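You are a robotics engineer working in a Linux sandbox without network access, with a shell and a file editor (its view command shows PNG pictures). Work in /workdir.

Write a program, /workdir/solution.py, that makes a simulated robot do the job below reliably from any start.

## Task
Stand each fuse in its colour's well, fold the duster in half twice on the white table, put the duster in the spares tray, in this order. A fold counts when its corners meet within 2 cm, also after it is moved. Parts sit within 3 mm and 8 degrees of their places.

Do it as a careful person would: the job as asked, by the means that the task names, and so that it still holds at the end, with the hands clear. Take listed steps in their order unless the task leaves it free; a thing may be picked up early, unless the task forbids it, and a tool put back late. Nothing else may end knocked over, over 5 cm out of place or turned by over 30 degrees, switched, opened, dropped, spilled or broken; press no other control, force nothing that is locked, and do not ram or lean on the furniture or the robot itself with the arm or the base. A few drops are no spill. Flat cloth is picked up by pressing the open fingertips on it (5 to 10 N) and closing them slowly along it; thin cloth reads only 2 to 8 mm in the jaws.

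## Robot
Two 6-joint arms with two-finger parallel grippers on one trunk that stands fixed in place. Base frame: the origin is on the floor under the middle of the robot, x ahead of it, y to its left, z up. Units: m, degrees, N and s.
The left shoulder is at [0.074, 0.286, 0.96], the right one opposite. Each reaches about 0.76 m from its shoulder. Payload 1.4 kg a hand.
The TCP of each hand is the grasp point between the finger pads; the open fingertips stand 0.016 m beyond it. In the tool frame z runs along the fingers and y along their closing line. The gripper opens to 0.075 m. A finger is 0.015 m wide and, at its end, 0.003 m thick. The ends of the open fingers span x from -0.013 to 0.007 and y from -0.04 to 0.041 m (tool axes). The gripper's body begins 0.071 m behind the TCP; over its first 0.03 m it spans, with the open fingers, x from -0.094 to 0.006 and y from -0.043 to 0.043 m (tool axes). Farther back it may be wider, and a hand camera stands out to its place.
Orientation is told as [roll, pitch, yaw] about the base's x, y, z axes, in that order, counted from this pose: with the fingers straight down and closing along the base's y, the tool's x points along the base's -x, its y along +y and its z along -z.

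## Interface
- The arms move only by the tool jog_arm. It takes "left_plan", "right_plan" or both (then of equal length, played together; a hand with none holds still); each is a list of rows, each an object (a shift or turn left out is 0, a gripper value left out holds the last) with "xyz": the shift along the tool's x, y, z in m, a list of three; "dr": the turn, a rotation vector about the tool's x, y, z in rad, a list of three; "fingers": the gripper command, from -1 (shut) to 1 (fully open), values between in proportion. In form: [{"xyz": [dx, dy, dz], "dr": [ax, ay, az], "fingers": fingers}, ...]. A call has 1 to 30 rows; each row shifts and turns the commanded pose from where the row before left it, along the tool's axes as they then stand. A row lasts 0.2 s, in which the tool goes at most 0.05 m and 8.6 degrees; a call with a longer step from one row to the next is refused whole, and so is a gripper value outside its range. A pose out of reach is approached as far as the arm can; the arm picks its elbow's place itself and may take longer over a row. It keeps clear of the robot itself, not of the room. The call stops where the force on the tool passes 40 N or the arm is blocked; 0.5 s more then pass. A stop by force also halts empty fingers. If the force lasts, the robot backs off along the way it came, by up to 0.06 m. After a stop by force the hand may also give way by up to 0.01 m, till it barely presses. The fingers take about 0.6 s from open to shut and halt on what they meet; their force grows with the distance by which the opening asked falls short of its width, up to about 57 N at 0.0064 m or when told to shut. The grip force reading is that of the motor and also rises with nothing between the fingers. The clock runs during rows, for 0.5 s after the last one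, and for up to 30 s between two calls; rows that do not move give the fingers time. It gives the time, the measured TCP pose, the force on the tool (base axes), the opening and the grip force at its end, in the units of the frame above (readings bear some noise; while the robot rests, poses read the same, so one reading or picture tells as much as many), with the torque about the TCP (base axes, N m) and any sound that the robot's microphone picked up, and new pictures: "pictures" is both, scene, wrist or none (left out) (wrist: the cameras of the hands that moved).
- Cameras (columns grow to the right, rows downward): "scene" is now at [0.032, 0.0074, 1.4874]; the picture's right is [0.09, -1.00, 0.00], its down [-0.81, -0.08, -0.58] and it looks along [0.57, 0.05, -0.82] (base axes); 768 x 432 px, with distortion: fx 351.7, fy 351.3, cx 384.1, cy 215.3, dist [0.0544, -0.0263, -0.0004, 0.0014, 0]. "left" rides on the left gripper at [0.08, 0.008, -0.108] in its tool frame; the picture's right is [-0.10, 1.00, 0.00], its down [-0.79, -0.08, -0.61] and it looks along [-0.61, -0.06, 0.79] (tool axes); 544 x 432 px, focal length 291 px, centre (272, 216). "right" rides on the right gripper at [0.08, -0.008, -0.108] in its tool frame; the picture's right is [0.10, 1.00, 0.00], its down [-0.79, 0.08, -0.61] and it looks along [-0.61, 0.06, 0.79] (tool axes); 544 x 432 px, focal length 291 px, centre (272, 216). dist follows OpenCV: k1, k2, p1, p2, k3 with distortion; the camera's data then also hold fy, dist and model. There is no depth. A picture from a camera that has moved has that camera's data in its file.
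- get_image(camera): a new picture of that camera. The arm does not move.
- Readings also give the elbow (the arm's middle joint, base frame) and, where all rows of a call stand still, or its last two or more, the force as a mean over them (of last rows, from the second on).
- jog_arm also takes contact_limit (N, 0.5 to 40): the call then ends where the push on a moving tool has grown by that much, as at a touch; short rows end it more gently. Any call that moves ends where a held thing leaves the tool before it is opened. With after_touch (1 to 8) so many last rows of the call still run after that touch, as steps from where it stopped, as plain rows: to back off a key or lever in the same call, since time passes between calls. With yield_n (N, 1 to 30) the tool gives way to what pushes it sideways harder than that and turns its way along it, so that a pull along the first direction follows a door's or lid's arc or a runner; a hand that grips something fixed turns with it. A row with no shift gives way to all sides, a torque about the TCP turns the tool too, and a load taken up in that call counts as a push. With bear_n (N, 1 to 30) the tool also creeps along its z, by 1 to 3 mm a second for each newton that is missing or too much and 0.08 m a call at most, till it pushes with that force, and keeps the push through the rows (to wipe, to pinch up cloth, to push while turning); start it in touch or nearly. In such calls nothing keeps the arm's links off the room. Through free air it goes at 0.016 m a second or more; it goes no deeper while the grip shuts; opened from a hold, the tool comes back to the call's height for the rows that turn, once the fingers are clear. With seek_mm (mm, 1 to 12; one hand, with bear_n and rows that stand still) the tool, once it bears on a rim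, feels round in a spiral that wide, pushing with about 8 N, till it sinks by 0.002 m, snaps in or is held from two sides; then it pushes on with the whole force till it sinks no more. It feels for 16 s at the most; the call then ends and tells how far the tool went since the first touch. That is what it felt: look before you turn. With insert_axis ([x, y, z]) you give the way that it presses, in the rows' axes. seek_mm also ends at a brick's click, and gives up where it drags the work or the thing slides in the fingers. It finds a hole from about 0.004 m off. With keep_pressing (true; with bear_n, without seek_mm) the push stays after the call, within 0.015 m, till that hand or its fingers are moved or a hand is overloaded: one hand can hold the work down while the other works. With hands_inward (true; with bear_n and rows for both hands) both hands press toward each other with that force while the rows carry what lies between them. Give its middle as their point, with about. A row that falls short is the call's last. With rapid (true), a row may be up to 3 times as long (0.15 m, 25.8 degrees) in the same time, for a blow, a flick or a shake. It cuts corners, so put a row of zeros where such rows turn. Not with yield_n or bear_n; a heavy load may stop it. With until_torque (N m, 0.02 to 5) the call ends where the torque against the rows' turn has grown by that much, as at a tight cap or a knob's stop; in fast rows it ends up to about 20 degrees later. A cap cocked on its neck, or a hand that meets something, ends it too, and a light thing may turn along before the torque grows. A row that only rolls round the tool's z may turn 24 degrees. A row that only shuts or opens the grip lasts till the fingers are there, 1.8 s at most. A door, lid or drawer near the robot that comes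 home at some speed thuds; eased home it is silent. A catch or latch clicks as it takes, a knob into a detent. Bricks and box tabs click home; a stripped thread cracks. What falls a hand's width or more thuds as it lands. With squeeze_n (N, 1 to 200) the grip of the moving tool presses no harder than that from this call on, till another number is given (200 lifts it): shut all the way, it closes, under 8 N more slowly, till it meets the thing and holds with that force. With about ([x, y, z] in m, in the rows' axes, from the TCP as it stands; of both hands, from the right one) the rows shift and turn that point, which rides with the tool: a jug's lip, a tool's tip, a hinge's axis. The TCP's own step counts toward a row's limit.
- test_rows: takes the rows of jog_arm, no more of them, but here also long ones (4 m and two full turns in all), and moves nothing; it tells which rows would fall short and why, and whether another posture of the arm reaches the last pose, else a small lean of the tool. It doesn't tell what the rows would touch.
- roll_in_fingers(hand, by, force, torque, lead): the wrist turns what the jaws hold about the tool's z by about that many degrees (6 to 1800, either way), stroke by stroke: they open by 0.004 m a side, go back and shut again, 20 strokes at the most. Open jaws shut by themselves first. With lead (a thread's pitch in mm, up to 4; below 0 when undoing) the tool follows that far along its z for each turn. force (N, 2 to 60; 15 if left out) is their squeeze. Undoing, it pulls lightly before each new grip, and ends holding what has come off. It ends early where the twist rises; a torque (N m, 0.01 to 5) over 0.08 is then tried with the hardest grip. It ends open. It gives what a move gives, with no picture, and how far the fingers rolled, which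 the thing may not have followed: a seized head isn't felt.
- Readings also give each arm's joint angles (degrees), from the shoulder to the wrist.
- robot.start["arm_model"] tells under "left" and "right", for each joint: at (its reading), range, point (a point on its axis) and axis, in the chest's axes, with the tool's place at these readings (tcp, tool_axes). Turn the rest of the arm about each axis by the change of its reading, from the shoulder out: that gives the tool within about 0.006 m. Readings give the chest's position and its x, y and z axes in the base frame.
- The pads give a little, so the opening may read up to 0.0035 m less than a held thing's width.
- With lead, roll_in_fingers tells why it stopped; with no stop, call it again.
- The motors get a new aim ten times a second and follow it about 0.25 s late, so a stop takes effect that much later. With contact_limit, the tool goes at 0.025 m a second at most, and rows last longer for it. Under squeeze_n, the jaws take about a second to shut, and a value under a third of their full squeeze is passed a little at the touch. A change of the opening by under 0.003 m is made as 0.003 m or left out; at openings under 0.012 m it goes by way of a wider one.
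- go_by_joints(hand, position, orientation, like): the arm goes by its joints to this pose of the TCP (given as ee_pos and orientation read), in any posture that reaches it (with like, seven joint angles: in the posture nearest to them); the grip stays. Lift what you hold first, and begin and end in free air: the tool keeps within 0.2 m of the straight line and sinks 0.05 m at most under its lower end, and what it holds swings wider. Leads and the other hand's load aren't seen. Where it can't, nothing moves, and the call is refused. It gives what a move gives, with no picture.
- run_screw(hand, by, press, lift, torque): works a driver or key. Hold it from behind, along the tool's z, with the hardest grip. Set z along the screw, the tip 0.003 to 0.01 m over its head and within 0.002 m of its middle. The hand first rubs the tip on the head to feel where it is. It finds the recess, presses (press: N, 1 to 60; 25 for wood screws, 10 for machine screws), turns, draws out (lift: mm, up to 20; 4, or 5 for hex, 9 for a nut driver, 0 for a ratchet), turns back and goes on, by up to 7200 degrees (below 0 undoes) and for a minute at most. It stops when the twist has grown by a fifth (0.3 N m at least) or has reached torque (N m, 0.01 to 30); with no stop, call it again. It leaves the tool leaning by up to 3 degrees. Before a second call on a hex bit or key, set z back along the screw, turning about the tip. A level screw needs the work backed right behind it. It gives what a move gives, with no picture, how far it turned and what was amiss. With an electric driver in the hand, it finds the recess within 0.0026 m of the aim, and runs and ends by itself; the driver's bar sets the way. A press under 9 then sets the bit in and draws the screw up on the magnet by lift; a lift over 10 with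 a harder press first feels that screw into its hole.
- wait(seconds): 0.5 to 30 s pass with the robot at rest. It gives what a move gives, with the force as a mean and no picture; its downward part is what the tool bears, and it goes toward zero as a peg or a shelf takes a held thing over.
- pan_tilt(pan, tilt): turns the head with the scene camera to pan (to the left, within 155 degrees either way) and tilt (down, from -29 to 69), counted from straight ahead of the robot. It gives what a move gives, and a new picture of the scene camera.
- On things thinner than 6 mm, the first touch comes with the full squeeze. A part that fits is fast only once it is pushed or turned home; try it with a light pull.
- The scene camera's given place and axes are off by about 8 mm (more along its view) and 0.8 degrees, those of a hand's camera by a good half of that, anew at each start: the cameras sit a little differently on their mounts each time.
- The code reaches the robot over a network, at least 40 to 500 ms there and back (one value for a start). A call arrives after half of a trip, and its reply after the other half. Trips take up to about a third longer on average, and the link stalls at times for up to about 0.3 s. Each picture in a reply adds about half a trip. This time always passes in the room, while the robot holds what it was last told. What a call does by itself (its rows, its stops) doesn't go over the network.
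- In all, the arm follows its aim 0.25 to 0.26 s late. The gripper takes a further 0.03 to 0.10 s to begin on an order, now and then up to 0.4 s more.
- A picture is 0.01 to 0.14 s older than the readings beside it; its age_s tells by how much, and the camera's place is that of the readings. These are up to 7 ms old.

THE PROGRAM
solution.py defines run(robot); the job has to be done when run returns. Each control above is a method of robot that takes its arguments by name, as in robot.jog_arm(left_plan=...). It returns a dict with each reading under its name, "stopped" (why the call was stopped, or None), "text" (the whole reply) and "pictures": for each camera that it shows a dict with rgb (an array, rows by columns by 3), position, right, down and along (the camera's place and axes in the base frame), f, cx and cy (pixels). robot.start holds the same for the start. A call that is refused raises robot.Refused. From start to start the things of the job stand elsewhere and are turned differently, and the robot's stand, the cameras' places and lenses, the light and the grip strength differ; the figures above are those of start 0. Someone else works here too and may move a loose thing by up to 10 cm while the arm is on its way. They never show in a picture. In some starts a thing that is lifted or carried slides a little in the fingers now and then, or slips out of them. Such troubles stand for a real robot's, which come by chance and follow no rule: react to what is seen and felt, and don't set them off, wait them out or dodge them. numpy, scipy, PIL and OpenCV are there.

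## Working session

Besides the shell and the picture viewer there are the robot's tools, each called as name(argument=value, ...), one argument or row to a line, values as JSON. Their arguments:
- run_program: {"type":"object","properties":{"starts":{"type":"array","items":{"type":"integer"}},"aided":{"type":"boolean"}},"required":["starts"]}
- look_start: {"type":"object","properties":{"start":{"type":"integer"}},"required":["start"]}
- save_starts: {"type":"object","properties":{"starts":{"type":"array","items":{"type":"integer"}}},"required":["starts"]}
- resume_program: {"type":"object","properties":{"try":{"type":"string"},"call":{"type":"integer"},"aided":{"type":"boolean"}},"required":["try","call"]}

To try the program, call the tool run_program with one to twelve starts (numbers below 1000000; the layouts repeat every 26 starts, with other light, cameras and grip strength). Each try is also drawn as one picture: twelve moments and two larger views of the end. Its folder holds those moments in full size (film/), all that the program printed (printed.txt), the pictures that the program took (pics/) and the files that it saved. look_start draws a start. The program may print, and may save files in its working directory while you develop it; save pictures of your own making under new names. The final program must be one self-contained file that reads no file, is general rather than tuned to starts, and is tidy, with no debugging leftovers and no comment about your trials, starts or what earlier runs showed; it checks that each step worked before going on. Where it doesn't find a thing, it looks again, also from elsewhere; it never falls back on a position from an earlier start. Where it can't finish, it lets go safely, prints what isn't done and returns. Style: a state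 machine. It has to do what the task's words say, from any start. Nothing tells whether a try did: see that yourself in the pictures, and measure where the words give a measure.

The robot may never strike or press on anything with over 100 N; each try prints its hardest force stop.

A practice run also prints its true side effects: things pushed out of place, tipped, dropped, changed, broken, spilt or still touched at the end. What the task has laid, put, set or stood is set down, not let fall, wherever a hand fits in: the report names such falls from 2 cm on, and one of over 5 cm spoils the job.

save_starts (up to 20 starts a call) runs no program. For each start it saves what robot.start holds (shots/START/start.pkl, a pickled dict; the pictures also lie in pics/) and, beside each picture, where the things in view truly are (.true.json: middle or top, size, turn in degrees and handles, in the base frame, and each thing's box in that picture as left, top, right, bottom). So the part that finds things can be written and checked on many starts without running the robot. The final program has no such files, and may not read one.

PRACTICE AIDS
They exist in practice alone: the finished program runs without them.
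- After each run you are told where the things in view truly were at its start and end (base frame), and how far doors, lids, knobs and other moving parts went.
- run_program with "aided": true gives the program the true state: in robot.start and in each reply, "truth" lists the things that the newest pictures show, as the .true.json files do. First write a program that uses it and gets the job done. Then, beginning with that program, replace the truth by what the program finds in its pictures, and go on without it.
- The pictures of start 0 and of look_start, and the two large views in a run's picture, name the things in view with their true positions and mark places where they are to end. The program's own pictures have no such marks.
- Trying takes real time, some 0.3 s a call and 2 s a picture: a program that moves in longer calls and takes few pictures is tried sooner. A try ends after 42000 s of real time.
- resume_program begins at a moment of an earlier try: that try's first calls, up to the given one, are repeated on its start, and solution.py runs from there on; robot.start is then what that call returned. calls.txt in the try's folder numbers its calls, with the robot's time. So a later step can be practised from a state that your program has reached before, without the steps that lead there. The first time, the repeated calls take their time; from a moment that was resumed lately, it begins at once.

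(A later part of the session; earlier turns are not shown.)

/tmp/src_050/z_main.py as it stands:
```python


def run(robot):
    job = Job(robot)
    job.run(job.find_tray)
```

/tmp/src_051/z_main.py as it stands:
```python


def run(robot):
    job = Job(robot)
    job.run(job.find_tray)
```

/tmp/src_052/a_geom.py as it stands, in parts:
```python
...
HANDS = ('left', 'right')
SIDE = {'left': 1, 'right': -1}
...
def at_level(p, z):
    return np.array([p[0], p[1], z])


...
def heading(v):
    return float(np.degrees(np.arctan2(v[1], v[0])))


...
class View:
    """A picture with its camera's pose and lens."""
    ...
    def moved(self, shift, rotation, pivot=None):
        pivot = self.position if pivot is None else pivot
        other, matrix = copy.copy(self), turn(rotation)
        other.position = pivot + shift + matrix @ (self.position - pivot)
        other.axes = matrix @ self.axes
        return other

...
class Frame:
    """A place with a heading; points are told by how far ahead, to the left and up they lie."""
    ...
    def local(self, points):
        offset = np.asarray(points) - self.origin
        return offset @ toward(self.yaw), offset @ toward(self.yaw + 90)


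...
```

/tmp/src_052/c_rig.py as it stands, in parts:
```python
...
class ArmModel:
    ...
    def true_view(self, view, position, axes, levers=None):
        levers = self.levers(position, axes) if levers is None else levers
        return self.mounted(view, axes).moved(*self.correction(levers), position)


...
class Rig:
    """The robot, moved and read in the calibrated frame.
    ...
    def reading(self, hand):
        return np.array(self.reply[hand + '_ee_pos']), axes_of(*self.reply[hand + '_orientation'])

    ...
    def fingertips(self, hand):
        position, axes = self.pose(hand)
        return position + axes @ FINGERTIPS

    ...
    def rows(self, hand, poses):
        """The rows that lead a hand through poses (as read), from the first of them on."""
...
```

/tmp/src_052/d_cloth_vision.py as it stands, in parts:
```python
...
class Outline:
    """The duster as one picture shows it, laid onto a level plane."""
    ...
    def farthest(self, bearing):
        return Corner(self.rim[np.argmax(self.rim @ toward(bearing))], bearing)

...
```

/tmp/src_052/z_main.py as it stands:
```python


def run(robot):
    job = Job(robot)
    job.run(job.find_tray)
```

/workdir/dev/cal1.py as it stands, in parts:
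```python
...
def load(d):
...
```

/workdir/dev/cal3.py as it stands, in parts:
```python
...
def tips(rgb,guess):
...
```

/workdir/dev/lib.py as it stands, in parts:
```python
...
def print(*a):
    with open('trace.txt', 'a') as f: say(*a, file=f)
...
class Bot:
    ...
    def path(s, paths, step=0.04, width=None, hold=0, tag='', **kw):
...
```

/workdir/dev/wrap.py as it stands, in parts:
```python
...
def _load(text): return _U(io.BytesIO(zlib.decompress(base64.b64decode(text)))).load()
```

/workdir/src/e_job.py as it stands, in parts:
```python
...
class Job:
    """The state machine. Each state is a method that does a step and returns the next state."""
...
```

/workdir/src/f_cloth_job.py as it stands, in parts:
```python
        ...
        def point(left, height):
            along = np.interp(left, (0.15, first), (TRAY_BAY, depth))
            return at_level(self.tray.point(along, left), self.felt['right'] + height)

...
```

```bash
cd /workdir && sed -n 1,45p src/e_job.py; python dev/at.py 53 '^   landed' -2,-1,1,2 4 0.6 - 343 349 350 346
```

```text
# ------------------------------------------------------------------------------------- the job

# Views of the wells for calibrating: yaw, lean to the left, distance, slant.
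RING_VIEWS = {'right': ((0, 0, 0.28, 17), (55, 0, 0.24, 17), (95, 0, 0.25, 17), (-55, 0, 0.24, 17),
                        (0, 16, 0.24, 17), (0, -16, 0.24, 17)),
              'left': ((-60, 0, 0.42, 24), (-110, 0, 0.34, 24), (-70, 0, 0.30, 20), (-15, 0, 0.34, 24))}
FUSE_OPENING = 0.042
TABLE_EDGE = -0.137
EDGE_PINCH = {'left': 0.045, 'right': 0.034}
FIRST_SHIFT, INSET_BIAS, SLACK, ARC = 0.003, 0.003, 0.004, 0.014
CREASE_PINCH, CREASE_INSET = 0.045, 0.022
RAISE, ENTRY, HOLD = (0, 0.022), (0.1, 0.035, 55), (0.02, 0.032, 28)
LANDING, LAND_SPAN, SLIP = (0.039, -0.033), 0.104, 110
SCOOP_SLOPE = 18
LAND_Z, LAND_POSE = {'left': 0.028, 'right': 0.02}, (-8, 38, 85)


def fuse_hold(fuse, axes):
    """The TCP for gripping a standing fuse: as deep as its well lets the fingers go."""
    return fuse.top - 0.017 * UP - axes @ [-0.004, 0.0, -0.001]


class Job:
    """The state machine. Each state is a method that does a step and returns the next state."""

    def __init__(self, robot):
        self.rig, self.tries = Rig(robot), collections.Counter()
        self.tray = None
        self.loose, self.seated = {}, set()
        self.fuse = self.grasp = self.held = None
        self.bench = self.place = self.duster = self.corners = self.pinches = None
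        self.felt, self.folds, self.span = {}, 0, None
        self.to_do = ['stand the fuses in their wells', 'fold the duster twice',
                      'put the duster in the tray']

    def run(self, state):
        while state:
            try:
                state = state()
            except (Trouble, self.rig.robot.Refused) as trouble:
                print('Stopped:', trouble)
                state = None if state == self.give_up else self.give_up
        print('Not done: ' + '; '.join(self.to_do) if self.to_do else 'The job is done.')

    def attempt(self, what, limit):
(1036, 1304, 3)
```

View /tmp/a.png

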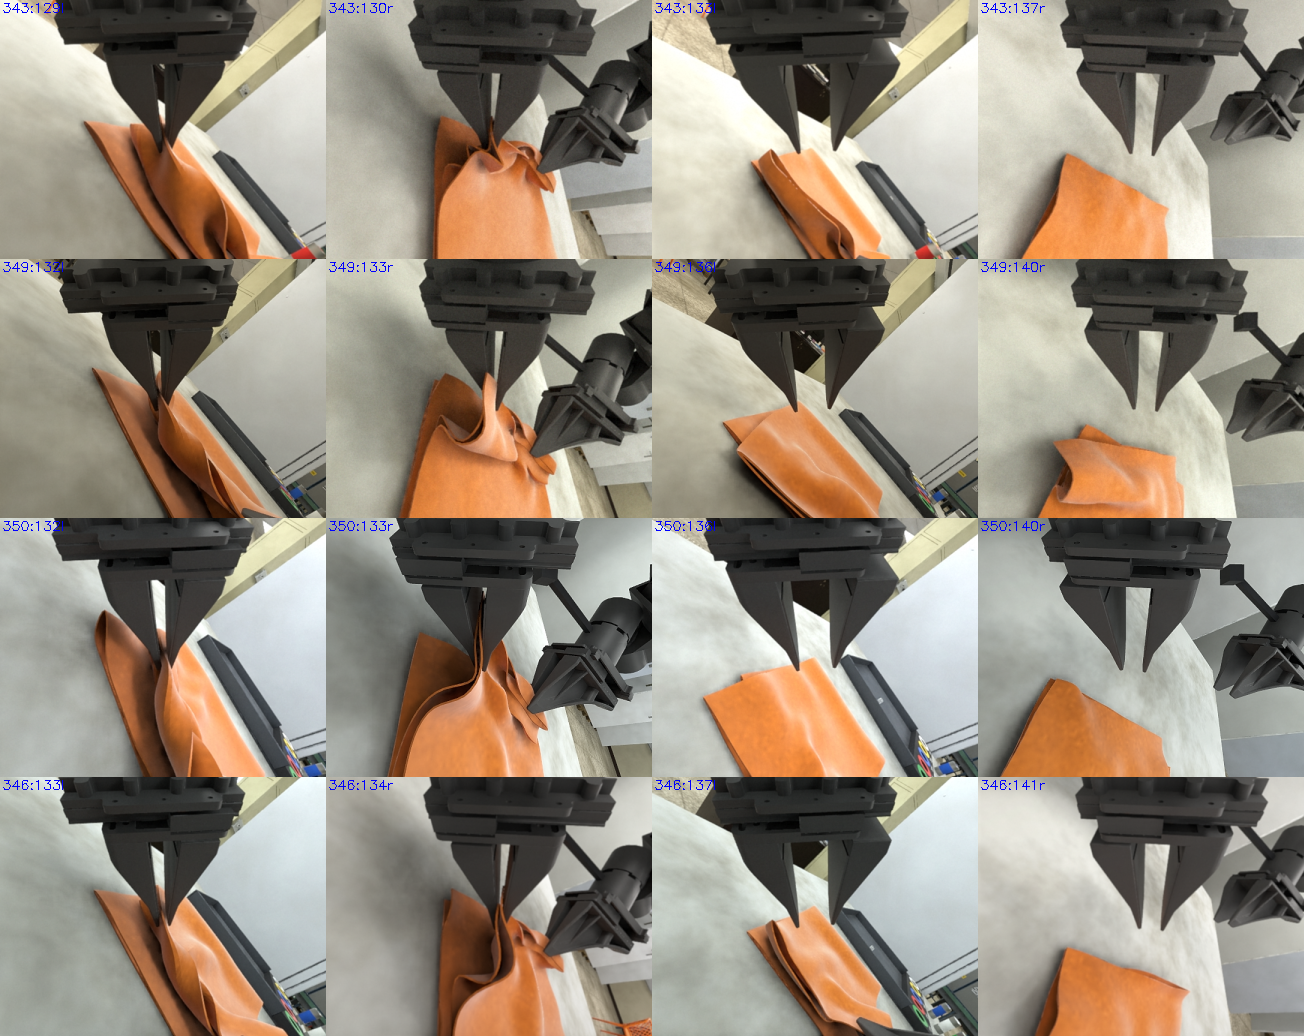

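```bash
cd /workdir && for s in 339 344 346; do echo == $s; sed -n '/ fold_back/,/^survey \[/p' runs/053_start$s/trace.txt | grep -v 'pic\|arrive' | cut -c1-150; done; cat /tmp/v.py; python /tmp/v.py 53 339 344 346
```

```text
== 339
#64 t=151 fold_back
laid [0.3267 0.1815 0.7355] -0.7102 0.363 0.00471
TRUTH [[431 354 148] [411 9 151] [302 3 1] [319 368 1]] top 151 | 0-3 [111 -18 147] 1-2 [109 2 150] 2-3 [-30 -364 0] spread 402
TRUTH [[384 358 94] [365 8 95] [302 3 1] [319 368 1]] top 95 | 0-3 [65 -12 93] 1-2 [63 3 94] 2-3 [-30 -364 0] spread 376
TRUTH [[383 358 94] [365 8 95] [302 3 1] [319 368 1]] top 95 | 0-3 [64 -12 93] 1-2 [63 3 94] 2-3 [-30 -364 0] spread 376
  corner left ([322.3 372.7 738.6], [-7 6 0], 0, 0.8818)
  corner right ([308.2 0.9 738.5], [-16 4 0], 0, 0.6927)
TRUTH [[349 365 55] [322 14 53] [302 4 1] [319 368 1]] top 55 | 0-3 [30 -4 54] 1-2 [20 9 52] 2-3 [-30 -363 0] spread 368
TRUTH [[346 365 41] [321 13 38] [302 4 1] [319 368 1]] top 41 | 0-3 [27 -4 40] 1-2 [19 8 37] 2-3 [-30 -363 0] spread 366
TRUTH [[344 365 40] [321 13 38] [302 4 1] [318 368 1]] top 40 | 0-3 [26 -4 39] 1-2 [19 8 37] 2-3 [-29 -363 0] spread 366
   aimed {left: [339.4 354.1 761], right: [323 10.6 763.9]} 

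TRUTH [[303 374 4] [292 9 10] [302 4 1] [318 369 1]] top 19 | 0-3 [-15 6 3] 1-2 [-10 5 9] 2-3 [-29 -364 0] spread 370
#77 t=170 survey_duster
survey [0.2996 0.0005 0.7355] -2.862 size 0.196 0.3769 1.011
== 344
#64 t=145 fold_back
TRUTH [[581 355 131] [578 8 137] [326 -12 1] [333 357 1]] top 137 | 0-3 [248 -11 130] 1-2 [253 11 136] 2-3 [-20 -369 0] spread 465
laid [0.3334 0.18 0.7393] -0.4696 0.366 0.007475
TRUTH [[453 340 152] [424 -6 144] [318 -12 1] [337 357 1]] top 152 | 0-3 [115 -21 151] 1-2 [106 2 143] 2-3 [-32 -368 0] spread 406
TRUTH [[408 343 97] [377 -6 87] [318 -12 1] [337 357 1]] top 97 | 0-3 [70 -16 96] 1-2 [59 4 86] 2-3 [-32 -368 0] spread 379
  corner left ([319.2 371.1 739.5], [-16 6 0], 0, 0.7649)
  corner right ([314.3 -3.8 733.8], [-18 1 0], 0, 0.8082)
TRUTH [[365 351 56] [333 -1 46] [318 -12 1] [337 358 1]] top 56 | 0-3 [28 -8 55] 1-2 [15 10 45] 2-3 [-32 -369 0] spread 370
TRUTH [[361 351 44] [330 -1 35] [318 -12 1] [337 358 1]] top 44 | 0-3 [24 -8 43] 1-2 [12 11 34] 2-3 [-32 -369 0] spread 370
TRUTH [[361 351 44] [329 -1 33] [318 -11 1] [337 358 1]] top 44 | 0-3 [24 -8 43] 1-2 [11 10 32] 2-3 [-32 -368 0] spread 369
TRUTH [[361 351 44] [329 -1 32] [318 -11 1] [337 358 1]] top 44 | 0-3 [24 -8 43] 1-2 [11 10 31] 2-3 [-32 -368 0] spread 369
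   aimed {left: [337 350.6 764.2], right: [325.2 6.2 757.4]} 

TRUTH [[306 353 1] [310 -7 9] [318 -12 1] [337 359 1]] top 19 | 0-3 [-31 -5 0] 1-2 [-8 5 8] 2-3 [-32 -370 0] spread 371
#77 t=162 survey_duster
survey [0.3158 -0.0072 0.7393] 1.146 size 0.1956 0.3754 1.011
== 346
#67 t=130 fold_back
laid [0.3235 0.1814 0.7404] 6.6 0.3654 0.004212
TRUTH [[406 353 129] [442 15 138] [330 -6 1] [297 358 4]] top 139 | 0-3 [107 -20 125] 1-2 [114 5 137] 2-3 [-18 -365 -3] spread 396
TRUTH [[359 352 77] [395 12 89] [330 -6 1] [297 358 4]] top 89 | 0-3 [61 -15 73] 1-2 [67 9 88] 2-3 [-18 -365 -3] spread 370
  corner left ([297 366.7 741.3], [-5 1 0], 0, 0.6617)
  corner right ([330.8 -3.4 741.1], [-14 -1 0], 0, 0.7585)
TRUTH [[326 351 41] [354 9 48] [330 -6 1] [294 357 1]] top 51 | 0-3 [31 -10 40] 1-2 [26 12 47] 2-3 [-15 -364 0] spread 365
TRUTH [[322 351 26] [353 8 38] [330 -6 1] [294 357 4]] top 38 | 0-3 [27 -10 22] 1-2 [25 11 37] 2-3 [-15 -364 -3] spread 365
TRUTH [[320 350 24] [352 8 34] [330 -6 1] [292 356 3]] top 35 | 0-3 [27 -10 21] 1-2 [24 11 33] 2-3 [-13 -364 -2] spread 364
TRUTH [[320 350 24] [352 8 34] [330 -6 1] [292 356 2]] top 35 | 0-3 [27 -10 22] 1-2 [24 11 33] 2-3 [-13 -364 -1] spread 364
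   aimed {left: [321.7 349.2 763.5], right: [345.6 10.6 765.4]} 

TRUTH [[288 362 10] [331 2 10] [330 -6 1] [291 357 1]] top 10 | 0-3 [-2 5 9] 1-2 [2 8 9] 2-3 [-12 -365 0] spread 370
#80 t=144 survey_duster
survey [0.336 -0.0017 0.7404] 5.659 size 0.1876 0.3794 1.009
import sys,re,cv2,numpy as np
run=sys.argv[1]; rows=[]
for s in sys.argv[2:]:
    d=f'/workdir/runs/{int(run):03d}_start{s}'; t=open(d+'/trace.txt').read(); j=t.index('place_strip'); i=t.rindex('pinch_edge',0,j)
    pre=re.findall(r'#(\d+) pic (s)',t[:i])[-1:]; P=re.findall(r'#(\d+) pic ([sl])',t[i:j]); L=[p for p in P if p[1]=='l']; S=[p for p in P if p[1]=='s']
    ims=[]
    for n,c in pre+L[:1]+S[:1]+L[-2:]+S[-1:]:
        im=cv2.imread(f'{d}/p{int(n):03d}{c}.png'); im=im[60:348,130:492] if c=='s' else cv2.resize(im[::-1,::-1],(362,288),interpolation=cv2.INTER_AREA)
        im=im.copy(); cv2.putText(im,f'{s}:{n}{c}',(2,12),0,0.45,(255,0,0),1); ims.append(im)
    rows.append(np.hstack(ims))
cv2.imwrite('/tmp/a.png',cv2.resize(np.vstack(rows),None,fx=.9,fy=.9,interpolation=cv2.INTER_AREA))
```

View /tmp/a.png

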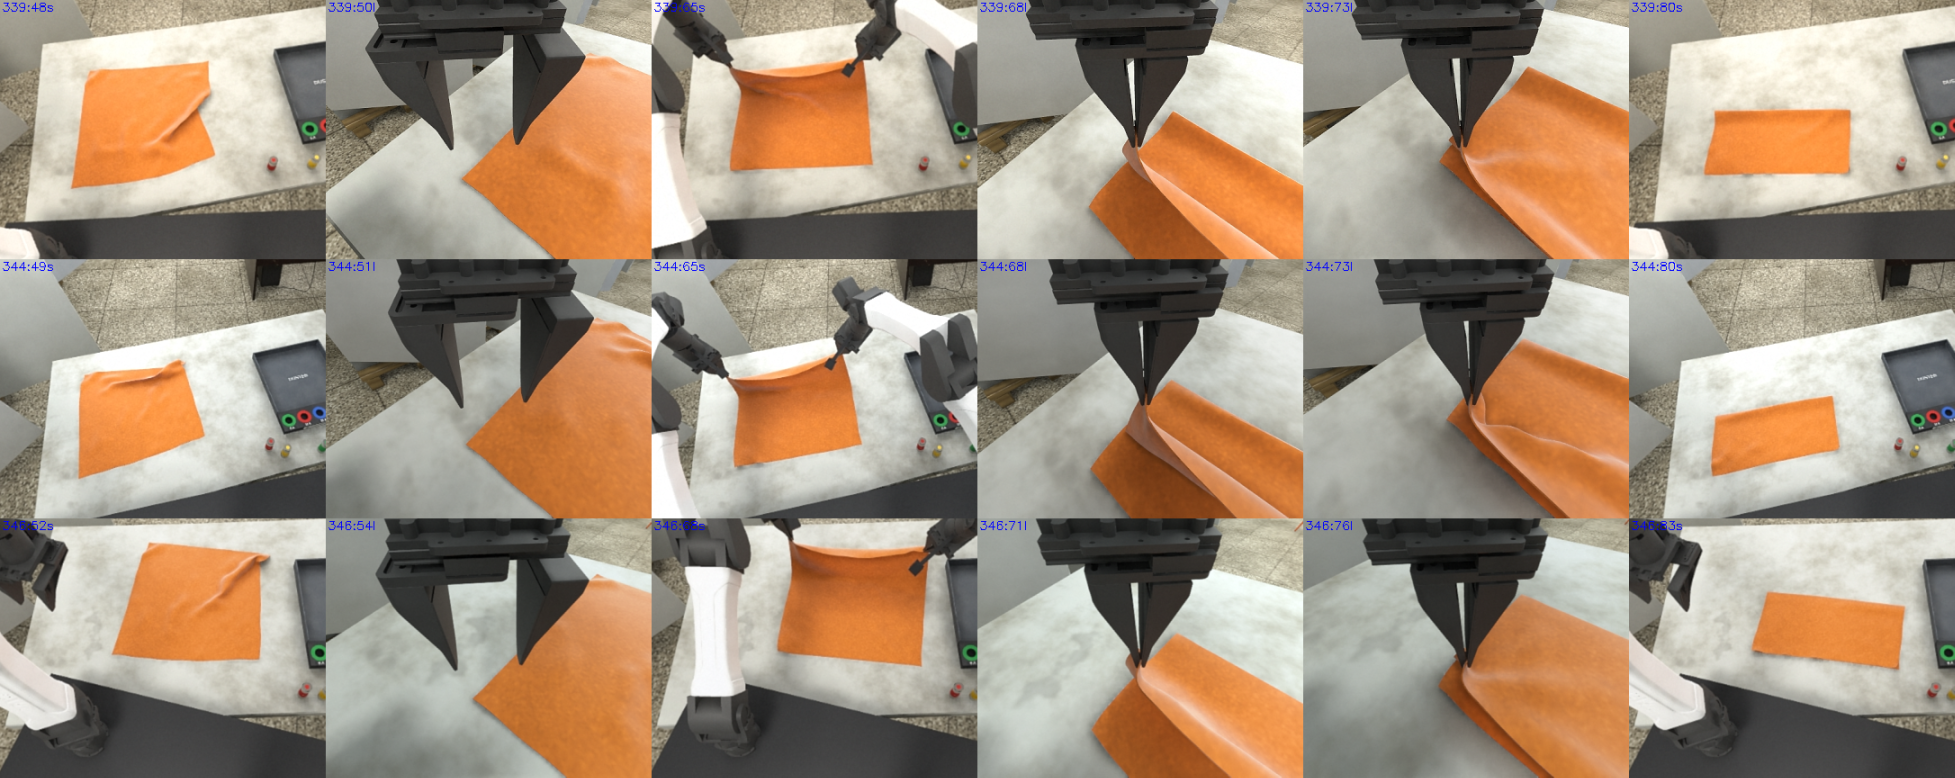

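```bash
cd /workdir && cat dev/build.py; ls dev; cat dev/wrap*.py 2>/dev/null | head -120; cat dev/g1.py
```

```text
"""build.py [final] | [resume=RUN:CALL] [start=state] [stop=state] [extra=file]"""
import sys,glob,re,ast,pickle
opt=dict((a.split('=',1)+[''])[:2] for a in sys.argv[1:])
parts=[open(f).read() for f in sorted(glob.glob('/workdir/src/[a-y]_*.py'))]
src=''.join(parts)
if 'final' in opt:
    src+=open('/workdir/src/z_main.py').read()
    drop=set()
    for n in ast.walk(ast.parse(src)):
        if isinstance(n,ast.Expr) and isinstance(n.value,ast.Call) and getattr(n.value.func,'id','')=='note': drop|=set(range(n.lineno,n.end_lineno+1))
    src=''.join(l for i,l in enumerate(src.splitlines(True),1) if i not in drop)
else:
    if 'extra' in opt: src+=''.join('\n'+open('/workdir/dev/'+f+'.py').read() for f in opt['extra'].split(','))
    blobs={}
    for item in filter(None,opt.get('resume','').split(',')):
        r,c=item.split(':'); d=(glob.glob(f'/workdir/runs/{r}') or glob.glob(f'/workdir/runs/{r}*'))[0]
        rows=[l.split() for l in open(d+'/states.txt')]
        row=[x for x in rows if (x[0]==c or x[1]==c)][-1 if c.isdigit() else 0]; call=int(row[0])
        L=pickle.load(open(d+'/log.pkl','rb')); call=max([k for k in L if k<=call and 'clock' in L[k][2]] or [call]); key=L[call][2]['clock'] if call in L else float(row[3])
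        blobs[key]=(call,row[2]); print('resume',d[9:],'call',call,row[1])
    src+=open('/workdir/dev/wrap.py').read()+f"\nRESUME={blobs!r}\nSTART_STATE={opt.get('start')!r}\nSTOP_STATE={opt.get('stop')!r}\nVARIANT={opt.get('v')!r}\n"
compile(src,'solution.py','exec'); open('/workdir/solution.py','w').write(src); print(len(src.splitlines()),'lines')
at.py
balls.py
base0.py
blk.py
build.py
cal1.py
cal2.py
cal3.py
cal4.py
calls.py
cmp.sh
e1.py
e2.py
e3.py
e4.py
e5.py
ed.py
f2.sh
f3.sh
g1.py
grid.py
lib.py
mk.sh
mock.py
mos.py
off.py
plan2.py
show.sh
sum.py
t1.py
t2.py
t3.py
t4.py
t5.py
t6.py
t7.py
t8.py
t_held.py
trays.pkl
two.sh
w1.py
w2.py
wrap.py
x0.py
x1.py
x10.py
x2.py
x3.py
x4.py
x5.py
x6.py
x7.py
x8.py
x9.py
y0.py
y1.py
y2.py
y3.py
y4.py
ytr.py


# ---- development wrapper
import pickle, base64, time, zlib, traceback
np.set_printoptions(precision=4, suppress=True, linewidth=200)
def _fmt(a):
    if isinstance(a, (float, np.floating)): return '%.4g' % a
    if isinstance(a, np.ndarray): return '[' + ' '.join(_fmt(x) if a.ndim > 1 else '%g' % round(float(x), 4) for x in a) + ']'
    if isinstance(a, dict): return '{' + ', '.join(f'{k}: {_fmt(v)}' for k, v in a.items()) + '}'
    if isinstance(a, (list, tuple)): return '(' + ', '.join(_fmt(v) for v in a) + ')'
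    return str(a)
def note(*a):
    with open('trace.txt', 'a') as f: f.write(' '.join(_fmt(x) for x in a) + '\n')
TRUTH = {}
def in_tool(job):
    if 'duster' not in TRUTH: return ''
    c = np.array(TRUTH['duster']['own_corners']); b = job.place.yaw; M = np.array([toward(b), toward(b + 90), UP])
    return 'rel tips ' + _fmt(np.round(1e3 * (c[1:3] - job.rig.fingertips('right')) @ M.T))
def far_tip(job, jaws, tip=None):
    b = job.place.yaw; M = np.array([toward(b), toward(b + 90), UP])
    if tip is None:
        v = job.rig.look('right')
        if job.folds == 2: return ''
        tip = Outline(v, at_level(job.place.point(0.02, 0.02), job.felt['right'] + LAYER), 0.1, 0.001).farthest(b - 135).tip
    if 'duster' not in TRUTH: return ''
    c = np.array(TRUTH['duster']['own_corners'])[2]; low = job.rig.fingertips('right') - job.rig.pose('right')[1][:, 1] * (job.rig.opening('right') + 0.0046) / 2
    return 'seen-true ' + _fmt(np.round(1e3 * M @ (tip - c))) + (' true-tip ' + _fmt(np.round(1e3 * M @ (c - low))) if jaws else '')
LAST = [None]
def truth_note(b):
    if LAST[0] == TRUTH['duster']['own_corners']: return
    LAST[0] = TRUTH['duster']['own_corners']
    t = TRUTH['duster']; c = np.array(t['own_corners']); M = np.array([toward(b), toward(b + 90), UP])
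    rel = lambda i, j: np.round(1e3 * M @ (c[i] - c[j])).astype(int)
    note('TRUTH', np.round(1e3 * (c - [0, 0, 0.74])).astype(int), 'top', round(1e3 * (t.get('top_z') - 0.74)), '| 0-3', rel(0, 3), '1-2', rel(1, 2), '2-3', rel(2, 3), 'spread', round(1e3 * max(np.linalg.norm(a - b) for a in c for b in c)))
def peek(job, cams):
    for c in cams: job.rig.look(c)
    return ''
class Spy:
    def __init__(s, robot, n=0):
        s._r, s.n, s.start, s.Refused, s.log, s.rig = robot, n, robot.start, robot.Refused, {}, None
        for t in robot.start.get('truth') or []: TRUTH[t['name']] = t
    def __getattr__(s, name):
        def call(**kw):
            s.n += 1
            r = getattr(s._r, name)(**kw)
            for c, p in (r.get('pictures') or {}).items(): cv2.imwrite(f'p{s.n:03d}{c[0]}.png', p['rgb'][:, :, ::-1]); note(f'  #{s.n} pic {c}')
            for t in r.get('truth') or []:
                TRUTH[t['name']] = t
                if t['name'] == 'duster' and s.job.place: truth_note(s.job.place.yaw if s.job.folds else s.job.bench.yaw)
            s.log[s.n] = (name, kw, {k: ({c: {a: b for a, b in p.items() if a != 'rgb'} for c, p in v.items()} if k == 'pictures' else v) for k, v in r.items()})
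            extra = [l[:170] for l in r['text'].split('\n') if l and not any(l.startswith(k) for k in ('clock', 'left_', 'right_', 'chest', 'head', 'left joints', 'right joints'))]
            if name == 'jog_arm' and extra: note(f'  #{s.n} !', *extra)
            return r
        return call
def run(robot):
    call, blob = RESUME[min(RESUME, key=lambda t: abs(t - robot.start['clock']))] if RESUME else (0, '')
    spy = Spy(robot, call); job = spy.job = Job(spy); state = 'find_tray'
    if 'TABLE' in globals():
        import os, re
        m = re.search(r'start(\d+)', os.getcwd()); v = TABLE[int(m[1]) // 26 % len(TABLE) if m else int(os.environ.get('V', 0))]; globals().update(v); note('variant', v)
    if RESUME:
        state, saved, rig = _load(blob)
        job.__dict__.update(saved); job.rig.__dict__.update(rig)
    state = START_STATE or state
    def traced(f):
        def g():
            note(f"#{spy.n} t={job.rig.reply['clock']:.0f} {f.__name__}")
            with open('states.txt', 'a') as out: out.write(f'{spy.n} {f.__name__} ' + _dump((f.__name__, {k: v for k, v in job.__dict__.items() if k != 'rig' and not callable(v)}, {k: v for k, v in job.rig.__dict__.items() if k not in ('robot', 'reply')})) + f" {job.rig.reply['clock']}\n")
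            if f.__name__ == STOP_STATE: return None
            nxt = f()
            return nxt and traced(nxt)
        return g
    try: job.run(traced(getattr(job, state)))
    except Exception as e: note(traceback.format_exc()); print('CRASH', repr(e)[:200])
    finally: pickle.dump(spy.log, open('log.pkl', 'wb'))
import io
class _P(pickle.Pickler):
    def persistent_id(s, o):
        return o.__name__ if isinstance(o, type) and globals().get(o.__name__) is o and o.__module__ == Job.__module__ else None
    def reducer_override(s, o):
        return NotImplemented
class _U(pickle.Unpickler):
    def persistent_load(s, name): return globals()[name]
def _dump(x):
    b = io.BytesIO(); _P(b, 2).dump(x); return base64.b64encode(zlib.compress(b.getvalue())).decode()
def _load(text): return _U(io.BytesIO(zlib.decompress(base64.b64decode(text)))).load()
import sys,re,glob,numpy as np
for run in sys.argv[1:]:
  for d in sorted(glob.glob(f'/workdir/runs/{int(run):03d}_*')):
    t=open(d+'/trace.txt').read()
    if 'place_strip' not in t: continue
    j=t.index('place_strip'); i=t.rindex('pinch_edge',0,j); u=t[i:j]
    k=u.index('aimed'); tips=np.array(re.findall(r'-?[\d.]+',u[k:u.index('\n',k)]),float).reshape(2,3)-[0,0,740]
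    tr=lambda s: np.array(re.findall(r'-?\d+',s[s.rindex('TRUTH'):].split('top')[0]),float).reshape(4,3)
    c=tr(u[:k]); e=tr(u)
    rel=re.findall(r'0-3 \[(.*?)\] 1-2 \[(.*?)\]',u)[-1]
    pr=re.findall(r'pressed .*?right: \(\[(.*?)\]',u)[-1]
    pl=re.findall(r'corner (\w)\w+ (?:None|\(.*, ([\d.]+)\))',u[u.index('fold_back'):])
    print(d[-3:],'/'.join(re.findall(r't: \(([\d.]+)',re.search(r'closed.*',u)[0])),'grip',np.linalg.norm(c[:2]-tips,axis=1).round(),'span',round(np.linalg.norm(tips[0]-tips[1])),'2-3',round(np.linalg.norm((e[2]-e[3])[:2])),'z3',e[3,2],'L',rel[0],'R',rel[1],'|',pr,'|',' '.join(a+b[1:4] for a,b in pl), *re.findall(r'taut (\S+)',u), 'held!' if 'held thing' in u[:u.index('lay_half')] else '')
```

```bash
cd /workdir && sed -n 1,254p src/a_geom.py
```

```text
"""Stand the fuses in their wells, fold the duster twice and lay it in the spares tray.

The job is a state machine (class Job, at the end). Both arms and all three cameras are first
calibrated against the coloured rings of the wells, so that everything afterwards is measured
and commanded in one frame, which is the base frame as far as it can be told.
"""
import collections
import copy
import itertools

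import cv2
import numpy as np
from scipy import ndimage
from scipy.spatial.transform import Rotation

HANDS = ('left', 'right')
SIDE = {'left': 1, 'right': -1}
COLOURS = ('green', 'red', 'blue', 'yellow', 'white')
UP = np.array([0.0, 0.0, 1.0])

# The robot (m).
ARM_BASE = {'left': np.array([0.06, 0.3, 0.96]), 'right': np.array([0.06, -0.3, 0.96])}
SHOULDER_OFFSET, UPPER_ARM, FOREARM, WRIST_LINK = 0.02, 0.264, 0.2523, 0.0735
ELBOW_STRAIGHT = 13.76                        # the elbow's reading when the arm is straight
WRIST_IN_TOOL = np.array([-0.044, 0.0, -0.167])
CAMERA_IN_TOOL = np.array([0.08, 0.0, -0.108])
FINGERTIPS = np.array([0.002, 0.0, 0.016])
OPEN_APEXES = np.array([[0.0046, -0.0398, 0.0158], [0.0046, 0.0398, 0.0158]])  # as the camera sees
FULL_OPENING = 0.075
JOINT_STIFFNESS = np.array([80.0, 80, 80, 40, 10, 10])      # N m per rad
STAND_FRONT, STAND_TOP = 0.175, 0.92          # the plate that carries the arms

# The things (m).
FUSE_LENGTH, FUSE_CAP, FUSE_BEVEL = 0.058, 0.014, 0.0003
FUSE_RADIUS, FUSE_BODY, FUSE_DOT = 0.011, 0.0108, 0.005     # radii of caps, body and coloured dot
RING_RADIUS, WELL_RADIUS, WELL_PITCH = 0.0211, 0.012, 0.051
WELL_TOP, WELL_FLOOR = 0.0222, 0.004          # over the table
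TRAY_FRONT, TRAY_BACK, TRAY_HALF_WIDTH, TRAY_HEIGHT = -0.033, 0.287, 0.128, 0.03  # from the wells
TRAY_BAY = 0.158                              # from the wells to the middle of the duster's bay
BAY_HALF, BAY_FLOOR = 0.123, 0.004
DUSTER_SIDE, LAYER, PRESSED_LAYER = 0.37, 0.002, 0.00075


class Trouble(Exception):
    """A step that cannot be finished."""


# ---------------------------------------------------------------------------------- geometry

def unit(v):
    v = np.asarray(v, float)
    return v / max(np.linalg.norm(v), 1e-12)


def flat(v):
    return np.asarray(v, float) * [1, 1, 0]


def gap(a, b):
    """The level distance between two points."""
    return float(np.linalg.norm(flat(a) - flat(b)))


def at_level(p, z):
    return np.array([p[0], p[1], z])


def toward(degrees):
    return np.array([np.cos(np.radians(degrees)), np.sin(np.radians(degrees)), 0.0])


def heading(v):
    return float(np.degrees(np.arctan2(v[1], v[0])))


def wrapped(degrees, period=360):
    return (degrees + period / 2) % period - period / 2


def turn(vector):
    return Rotation.from_rotvec(vector).as_matrix()


def turn_between(start, end):
    """The rotation vector, in base axes, that takes one set of axes to another."""
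    return Rotation.from_matrix(end @ start.T).as_rotvec()


def axes_of(roll, pitch, yaw):
    return Rotation.from_euler('xyz', [roll, pitch, yaw], degrees=True).as_matrix() * [-1, 1, -1]


def tool(yaw, lean=0.0, bearing=None):
    """Tool axes, fingers down and turned by yaw, then leaned to point toward the bearing."""
    bearing = yaw if bearing is None else bearing
    return turn(-np.radians(lean) * toward(bearing + 90)) @ axes_of(0, 0, yaw)


def stance(yaw, lean, tilt):
    """Tool axes that are leaned to point ahead, with the wrist then tilted over to the left."""
    return turn(-np.radians(tilt) * toward(yaw)) @ tool(yaw, lean)


def sidelong(bearing, slope, roll):
    """Tool axes that point along a bearing, down a slope. Rolled by 90, they close upright."""
    axes = tool(bearing, 90 - slope)
    return turn(-np.radians(roll) * axes[:, 2]) @ axes


def tips_at(point, axes):
    """The pose that has the fingertips at a point."""
    return point - axes @ FINGERTIPS, axes


def posture(hand, position, axes):
    """Joint angles (degrees), joint axes and points on them for a TCP pose."""
    wrist = position + axes @ WRIST_IN_TOOL
    out = unit(flat(wrist - ARM_BASE[hand]))
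    side = np.cross(UP, out)
    link = unit(axes[:, 2] - side * (axes[:, 2] @ side))
    shoulder = ARM_BASE[hand] + SHOULDER_OFFSET * out
    knuckle = wrist - WRIST_LINK * link
    span = knuckle - shoulder
    cosine = (span @ span - UPPER_ARM ** 2 - FOREARM ** 2) / (2 * UPPER_ARM * FOREARM)
    bend = np.arccos(np.clip(cosine, -1, 1))
    lift = np.arctan2(span @ out, span[2]) - np.arctan2(FOREARM * np.sin(bend),
                                                       UPPER_ARM + FOREARM * np.cos(bend))
    elbow = shoulder + UPPER_ARM * (np.sin(lift) * out + np.cos(lift) * UP)
    pitch = np.arctan2(link @ out, link[2]) % (2 * np.pi) - lift - bend
    across = np.cross(side, link)
    roll = np.arctan2(np.cross(across, axes[:, 0]) @ axes[:, 2], across @ axes[:, 0])
    angles = np.degrees([np.arctan2(out[1], out[0]), lift, bend, pitch,
                         np.arcsin(axes[:, 2] @ side), roll])
    angles[2:4] += [ELBOW_STRAIGHT, -ELBOW_STRAIGHT]
    return (angles, np.array([UP, side, side, side, -across, axes[:, 2]]),
            np.array([ARM_BASE[hand], shoulder, elbow, knuckle, wrist, wrist]))


def reachable(hand, position, axes, elbow=38):
    """Whether the arm takes this pose with its joints off their ends, and clear of its stand."""
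    q = posture(hand, position, axes)[0]
    if not (q[1] < 110 and elbow < q[2] < 166 and abs(q[3]) < 83 and abs(q[4]) < 75
            and abs(q[5]) < 112):
        return False
    body = [CAMERA_IN_TOOL] + [[x, y, -0.085] for x in (-0.075, -0.01) for y in (-0.04, 0.04)]
    points = position + np.array(body) @ axes.T
    return bool(np.all((points[:, 0] > STAND_FRONT + 0.03) | (points[:, 2] > STAND_TOP + 0.03)))


class View:
    """A picture with its camera's pose and lens."""

    def __init__(self, picture):
        self.rgb, self.edges = picture['rgb'], None
        self.position = np.array(picture['position'], float)
        u, _, vt = np.linalg.svd(np.array([picture[k] for k in ('right', 'down', 'along')]).T)
        self.axes = u @ vt
        self.focal = np.array([picture['f'], picture.get('fy', picture['f'])])
        self.centre = np.array([picture['cx'], picture['cy']]) - 0.5
        self.dist = np.array(picture.get('dist', np.zeros(5)), float)

    def moved(self, shift, rotation, pivot=None):
        pivot = self.position if pivot is None else pivot
        other, matrix = copy.copy(self), turn(rotation)
        other.position = pivot + shift + matrix @ (self.position - pivot)
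        other.axes = matrix @ self.axes
        return other

    def distorted(self, n):
        k1, k2, p1, p2, k3 = self.dist
        x, y = n[..., 0], n[..., 1]
        r2 = np.minimum(x * x + y * y, 2.0)
        gain = 1 + r2 * (k1 + r2 * (k2 + r2 * k3))
        return np.stack([x * gain + 2 * p1 * x * y + p2 * (r2 + 2 * x * x),
                         y * gain + 2 * p2 * x * y + p1 * (r2 + 2 * y * y)], -1)

    def project(self, points):
        local = (np.asarray(points) - self.position) @ self.axes
        n = local[..., :2] / np.maximum(local[..., 2:], 1e-3)
        return (self.distorted(n) if self.dist.any() else n) * self.focal + self.centre

    def rays(self, pixels):
        n = seen = (np.asarray(pixels, float) - self.centre) / self.focal
        for _ in range(5 if self.dist.any() else 0):
            n = n + seen - self.distorted(n)
        return np.concatenate([n, np.ones_like(n[..., :1])], -1) @ self.axes.T

    def on_level(self, pixels, z):
        rays = self.rays(pixels)
        return self.position + rays * (z - self.position[2]) / np.minimum(rays[..., 2:], -1e-3)

    def shows(self, points, margin=0):
        pixels, size = self.project(points), np.array(self.rgb.shape[1::-1])
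        return np.all((pixels >= margin) & (pixels <= size - 1 - margin), -1)

    def sample(self, points, image=None):
        """The picture's values (or those of an image of its size) at some points in space."""
        pixels = self.project(points).astype(np.float32)
        grid = pixels.reshape(1, -1, 2) if pixels.ndim < 3 else pixels
        values = cv2.remap(self.rgb if image is None else image, grid, None, cv2.INTER_LINEAR,
                           borderMode=cv2.BORDER_REPLICATE)
        return values.reshape(pixels.shape[:-1] + values.shape[2:])


class Plan:
    """A level grid of points, onto which pictures are laid to be seen from straight above."""

    def __init__(self, middle, half, cell):
        self.cell, self.origin = cell, np.asarray(middle, float) - [half, half, 0]
        steps = np.arange(int(round(2 * half / cell)) + 1)
        self.points = self.point(np.stack(np.meshgrid(steps, steps), -1))

    def point(self, cells):
        cells = np.asarray(cells, float)
        return self.origin + self.cell * np.concatenate([cells, 0 * cells[..., :1]], -1)

    def cells(self, points):
        return (np.asarray(points) - self.origin)[..., :2] / self.cell


class Frame:
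    """A place with a heading; points are told by how far ahead, to the left and up they lie."""

    def __init__(self, origin, yaw):
        self.origin, self.yaw = np.asarray(origin, float), float(yaw)

    def point(self, depth, left, height=0.0):
        return self.origin + depth * toward(self.yaw) + left * toward(self.yaw + 90) + height * UP

    def local(self, points):
        offset = np.asarray(points) - self.origin
        return offset @ toward(self.yaw), offset @ toward(self.yaw + 90)


class Tray(Frame):
    """The spares tray, placed by its middle well; heights count from the table."""

    def __init__(self, origin, yaw, order):
        super().__init__(origin, yaw)
        self.order, self.table = list(order), self.origin[2] - WELL_TOP

    def point(self, depth, left, height=0.0):
        return super().point(depth, left, height - WELL_TOP)

    def well(self, colour):
        return self.point(0, WELL_PITCH * (2 - self.order.index(colour)), WELL_TOP)

    def clearance(self, points):
        """How far points lie outside the tray's outline (below zero: inside)."""
        depth, left = self.local(points)
        return np.maximum(np.maximum(TRAY_FRONT - depth, depth - TRAY_BACK),
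                          np.abs(left) - TRAY_HALF_WIDTH)
```

```bash
cd /workdir && cat > dev/rep.py <<'EOF'
"""Offline access to a try: T = Try(run, start); T.view(n), T.corners(n), T.tips(hand, n), T.job(state)"""
import glob, re, pickle, sys, os
src = ''.join(open(f).read() for f in sorted(glob.glob('/workdir/src/[a-y]_*.py'))) + open('/workdir/dev/wrap.py').read()
exec(src, globals())
def note(*a): pass
class Try:
    def __init__(s, run, start):
        s.d = f'/workdir/runs/{int(run):03d}_start{start}'; s.start = start; s.run = run
        s.log = pickle.load(open(s.d + '/log.pkl', 'rb')); s.trace = open(s.d + '/trace.txt').read(); s.lines = s.trace.split('\n')
        s.states = [l.split() for l in open(s.d + '/states.txt')]
        s.rig = Rig.__new__(Rig); s.rig.__dict__.update(_load(s.states[-1][2])[2])
    def job(s, name, k=0):
        j = Job.__new__(Job); j.__dict__.update(_load([r for r in s.states if r[1] == name][k][2])[1]); j.rig = s.rig; return j
    def at(s, n):
        r = {}
        for k in range(max(1, n - 6), n + 1): r.update(s.log.get(k, (0, 0, {}))[2])
        s.rig.reply = r; return s.rig
    def view(s, n):
        (c, p), = s.log[n][2]['pictures'].items()
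        v = View({**p, 'rgb': cv2.imread(f'{s.d}/p{n:03d}{c[0]}.png')[:, :, ::-1].copy()}); rig = s.at(n)
        return v.moved(rig.head_errors[:3], rig.head_errors[3:]) if c == 'scene' else rig.models[c].true_view(v, *rig.reading(c))
    def corners(s, n):
        for k in range(n, 0, -1):
            for t in s.log.get(k, (0, 0, {}))[2].get('truth') or []:
                if t['name'] == 'duster': return np.array(t['own_corners'])
    def pics(s, pattern, cam='', nth=0):
        """Pictures before and after the line."""
        i = [i for i, l in enumerate(s.lines) if re.search(pattern, l)][nth]
        P = [(j, int(m[1])) for j, l in enumerate(s.lines) for m in [re.match(r'\s*#(\d+) pic ' + cam, l)] if m]
        return [n for j, n in P if j < i], [n for j, n in P if j > i]
def tries(*runs):
    for run in runs:
        for d in sorted(glob.glob(f'/workdir/runs/{int(run):03d}_start*'), key=lambda d: int(d.split('start')[-1])):
            if os.path.exists(d + '/log.pkl'): yield Try(run, int(d.split('start')[-1]))
mm = lambda v: np.round(1e3 * np.asarray(v, float)).astype(int)
def mosaic(ims, cols, scale=1, path='/tmp/a.png'):
    h, w = max(i.shape[0] for i in ims), max(i.shape[1] for i in ims); out = np.zeros((h * -(-len(ims) // cols), w * cols, 3), np.uint8)
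    for k, im in enumerate(ims): out[k // cols * h:k // cols * h + im.shape[0], k % cols * w:k % cols * w + im.shape[1]] = im
    cv2.imwrite(path, cv2.resize(out[:, :, ::-1], None, fx=scale, fy=scale, interpolation=cv2.INTER_AREA if scale < 1 else cv2.INTER_CUBIC))
EOF
cat > /tmp/t.py <<'EOF'
import sys; sys.path.insert(0,'/workdir/dev')
from rep import *
ims=[]
for T in tries(53):
    j=T.job('fold_back'); b,a=T.pics('^laid','s'); n0,n1,n2=b[-1],a[0],a[1]
    O=[Outline(T.view(n),j.bench.point(0.1,0),0.35,0.001) for n in (n0,n1,n2)]
    l,r=(O[0].farthest(j.bench.yaw+135*SIDE[h]).tip for h in HANDS); F=Frame((l+r)/2,heading(l-r)-90)
    out=[]
    for o in O:
        d,al=F.local(o.rim); row=[]
        for c in (0.14,0,-0.14):
            s=np.abs(al-c)<0.02; row.append((np.median(d[s&(d<0.09)]),np.median(d[s&(d>0.09)])))
        out.append(np.array(row))
    c0,c=T.corners(n0),T.corners(n2); y=heading(c[3]-c[2])-90
    print(T.start,'near0',mm(out[0][:,0]),'near1',mm(out[1][:,0]),'depth1',mm(out[1][:,1]-out[1][:,0]),'crease2',mm(out[2][:,1]-out[1][:,0]),'depth2',mm(out[2][:,1]-out[2][:,0]),'L',mm(Frame(c[3],y).local(c[0])),'R',mm(Frame(c[2],y).local(c[1])))
    ims.append(O[1].rgb.transpose(1,0,2)[::-1,::-1][160:500,110:590])
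mosaic(ims,4,0.75)
EOF
python /tmp/t.py
```

```text
339 near0 [-2 -2 -1] near1 [-2 -3 64] depth1 [187 186 105] crease2 [187 186 113] depth2 [201 202 201] L [-15   4] R [-10   5]
341 near0 [-8 -6 -5] near1 [-13  -9  77] depth1 [194 194  59] crease2 [194 195 109] depth2 [195 196 193] L [7 3] R [0 8]
342 near0 [-4 -2 -1] near1 [-8 -5 60] depth1 [188 187  81] crease2 [189 189 122] depth2 [189 189 190] L [7 8] R [6 6]
343 near0 [-2 -2 -6] near1 [-5 -3 74] depth1 [193 193 112] crease2 [193 194 116] depth2 [195 194 196] L [-2  7] R [7 3]
344 near0 [-1 -5 -4] near1 [-1 -6 59] depth1 [175 184 111] crease2 [175 185 121] depth2 [201 199 198] L [-31  -8] R [-8  5]
346 near0 [-4 -3 -3] near1 [-6 -6 41] depth1 [191 190 139] crease2 [191 191 140] depth2 [190 190 189] L [-2  5] R [2 8]
347 near0 [-9 -6 -4] near1 [-8 -7 76] depth1 [193 193  60] crease2 [193 193 108] depth2 [194 194 193] L [2 5] R [ 1 13]
349 near0 [-1 -2 -3] near1 [ 1 -3 61] depth1 [191 193  78] crease2 [191 194 125] depth2 [191 193 194] L [ 1 -1] R [3 9]
350 near0 [-5 -7 -4] near1 [ 0 -8 53] depth1 [185 188  83] crease2 [186 188 123] depth2 [192 187 187] L [-7  3] R [3 8]
352 near0 [-10  -7  -3] near1 [-6 -8 47] depth1 [189 192  86] crease2 [189 192 132] depth2 [191 192 191] L [0 7] R [6 5]
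356 near0 [-8 -8 -4] near1 [-10 -11  68] depth1 [189 190  80] crease2 [190 190 104] depth2 [195 194 188] L [-6  7] R [0 6]
357 near0 [-1  0 -1] near1 [ 2 -1 72] depth1 [195 194 112] crease2 [195 194 118] depth2 [195 194 195] L [3 7] R [7 5]
```

View /tmp/a.png

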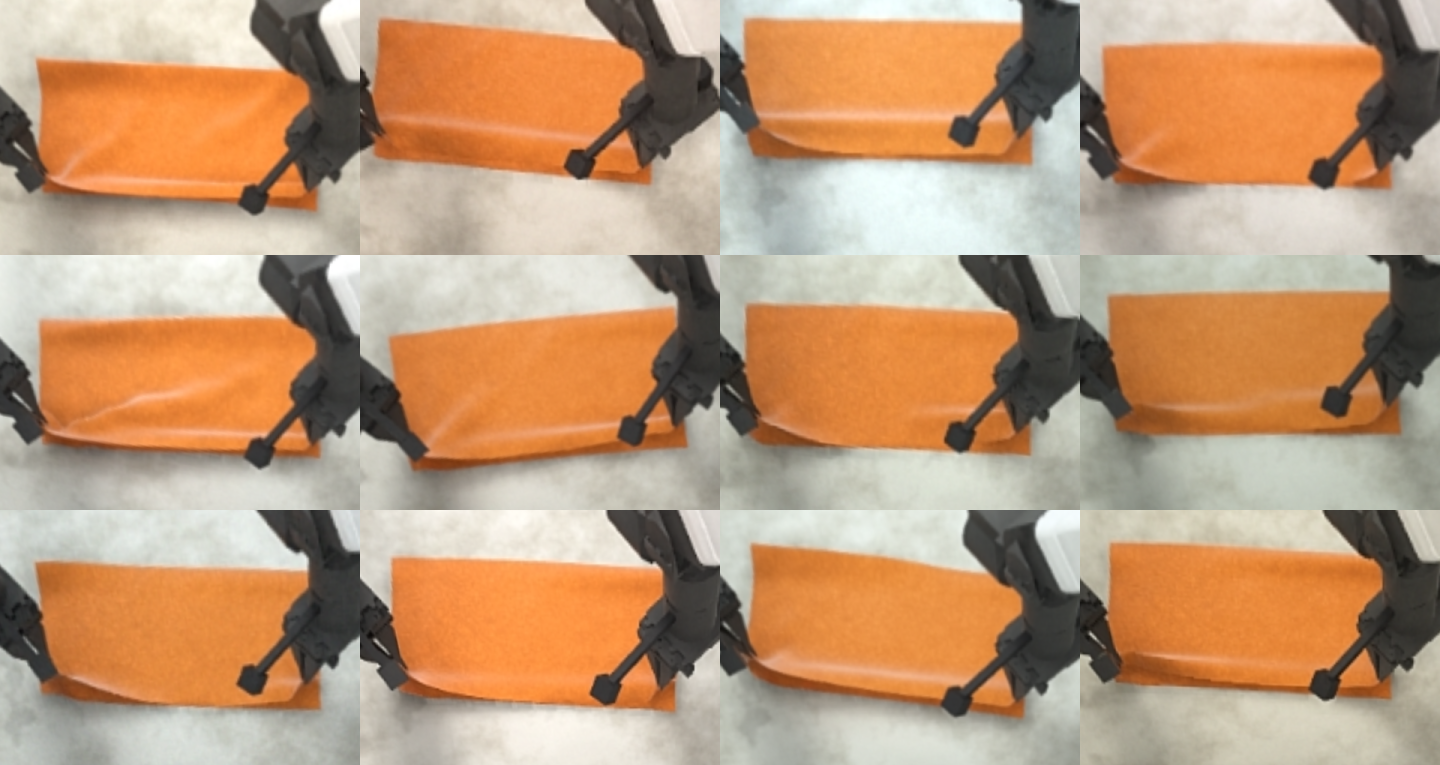

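```bash
cd /workdir && cat > /tmp/t.py <<'EOF'
import sys; sys.path.insert(0,'/workdir/dev')
from rep import *
import matplotlib; matplotlib.use('Agg')
EOF
python /tmp/t.py 2>&1 | tail -1
cat > /tmp/t.py <<'EOF'
import sys; sys.path.insert(0,'/workdir/dev')
from rep import *
ims=[]; rows={'left':[],'right':[]}
for T in tries(50,51,52,53):
    if 'place_strip' not in T.trace: continue
    k=T.trace[:T.trace.index('place_strip')].count('aimed')-1
    j=T.job('place_strip'); b,a=T.pics('aimed','',k); n2=T.pics('place_strip','s')[0][-1]
    c=T.corners(n2); y=heading(c[3]-c[2])-90
    for hand,n,(p,q) in zip(HANDS,b[-2:],((3,0),(2,1))):
        v=T.view(n); tips=T.rig.fingertips(hand)
        F=Frame(at_level(tips,j.felt[hand]+0.004),y)
        o=Outline(v,F.point(0.12,0),0.2,0.001); d,al=F.local(o.edge); al=-al*SIDE[hand]
        s=(al>0.01)&(al<0.05)&(d>0.12)
        if not s.any(): print(T.start,hand,'none'); continue
        off=mm(Frame(c[p],y).local(c[q])); bot=F.local(T.corners(n)[p])[0]
        rows[hand].append((off[0],mm(np.median(d[s])),mm(np.median(d[s])-bot),mm(v.position[2]-j.felt[hand]),T.start))
        if T.run==53 and T.start<347: ims.append(o.rgb.transpose(1,0,2)[::-1,::-1])
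for h in HANDS: print(h,' '.join('%d:%d,%d,h%d'%r[:4] for r in sorted(rows[h])))
mosaic(ims,6,0.6)
EOF
python /tmp/t.py
```

```text
ModuleNotFoundError: No module named 'matplotlib'
left -31:146,146,h152 -30:138,150,h154 -18:151,163,h153 -15:167,189,h147 -7:154,160,h146 -6:145,175,h151 -6:158,176,h152 -6:165,168,h153 -5:157,185,h143 -2:143,149,h141 -2:149,177,h149 -2:151,160,h152 -2:154,165,h149 -2:158,183,h148 -2:164,191,h146 -1:152,180,h154 -1:157,184,h153 0:148,147,h140 0:148,163,h154 0:152,175,h152 0:152,182,h155 1:144,163,h153 1:151,173,h154 2:143,158,h144 2:149,169,h144 2:150,170,h145 2:159,160,h153 3:155,183,h145 3:158,188,h145 4:149,183,h157 5:146,169,h152 5:151,169,h150 6:149,176,h149 6:153,164,h159 7:142,173,h144 7:145,175,h155 7:153,180,h151 7:154,190,h144 21:148,157,h151 28:169,198,h156
right -10:177,197,h149 -8:178,184,h151 -1:154,173,h158 0:153,181,h160 0:153,182,h157 0:153,183,h153 0:162,181,h150 0:164,169,h151 1:152,178,h159 1:152,178,h164 1:155,173,h147 1:160,170,h152 2:143,166,h151 2:153,176,h158 2:154,178,h155 2:159,163,h155 2:159,175,h155 2:165,182,h151 3:154,169,h140 3:155,180,h154 3:157,162,h151 3:157,174,h159 3:157,180,h146 4:149,175,h161 4:152,164,h149 4:157,180,h156 6:156,180,h149 6:159,164,h143 7:163,166,h153 7:164,179,h151 7:170,194,h150 8:155,177,h163 9:162,185,h143 10:159,172,h153 10:161,180,h155 12:164,186,h145 12:168,195,h156 13:166,183,h157 16:178,211,h149 17:179,199,h149
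```

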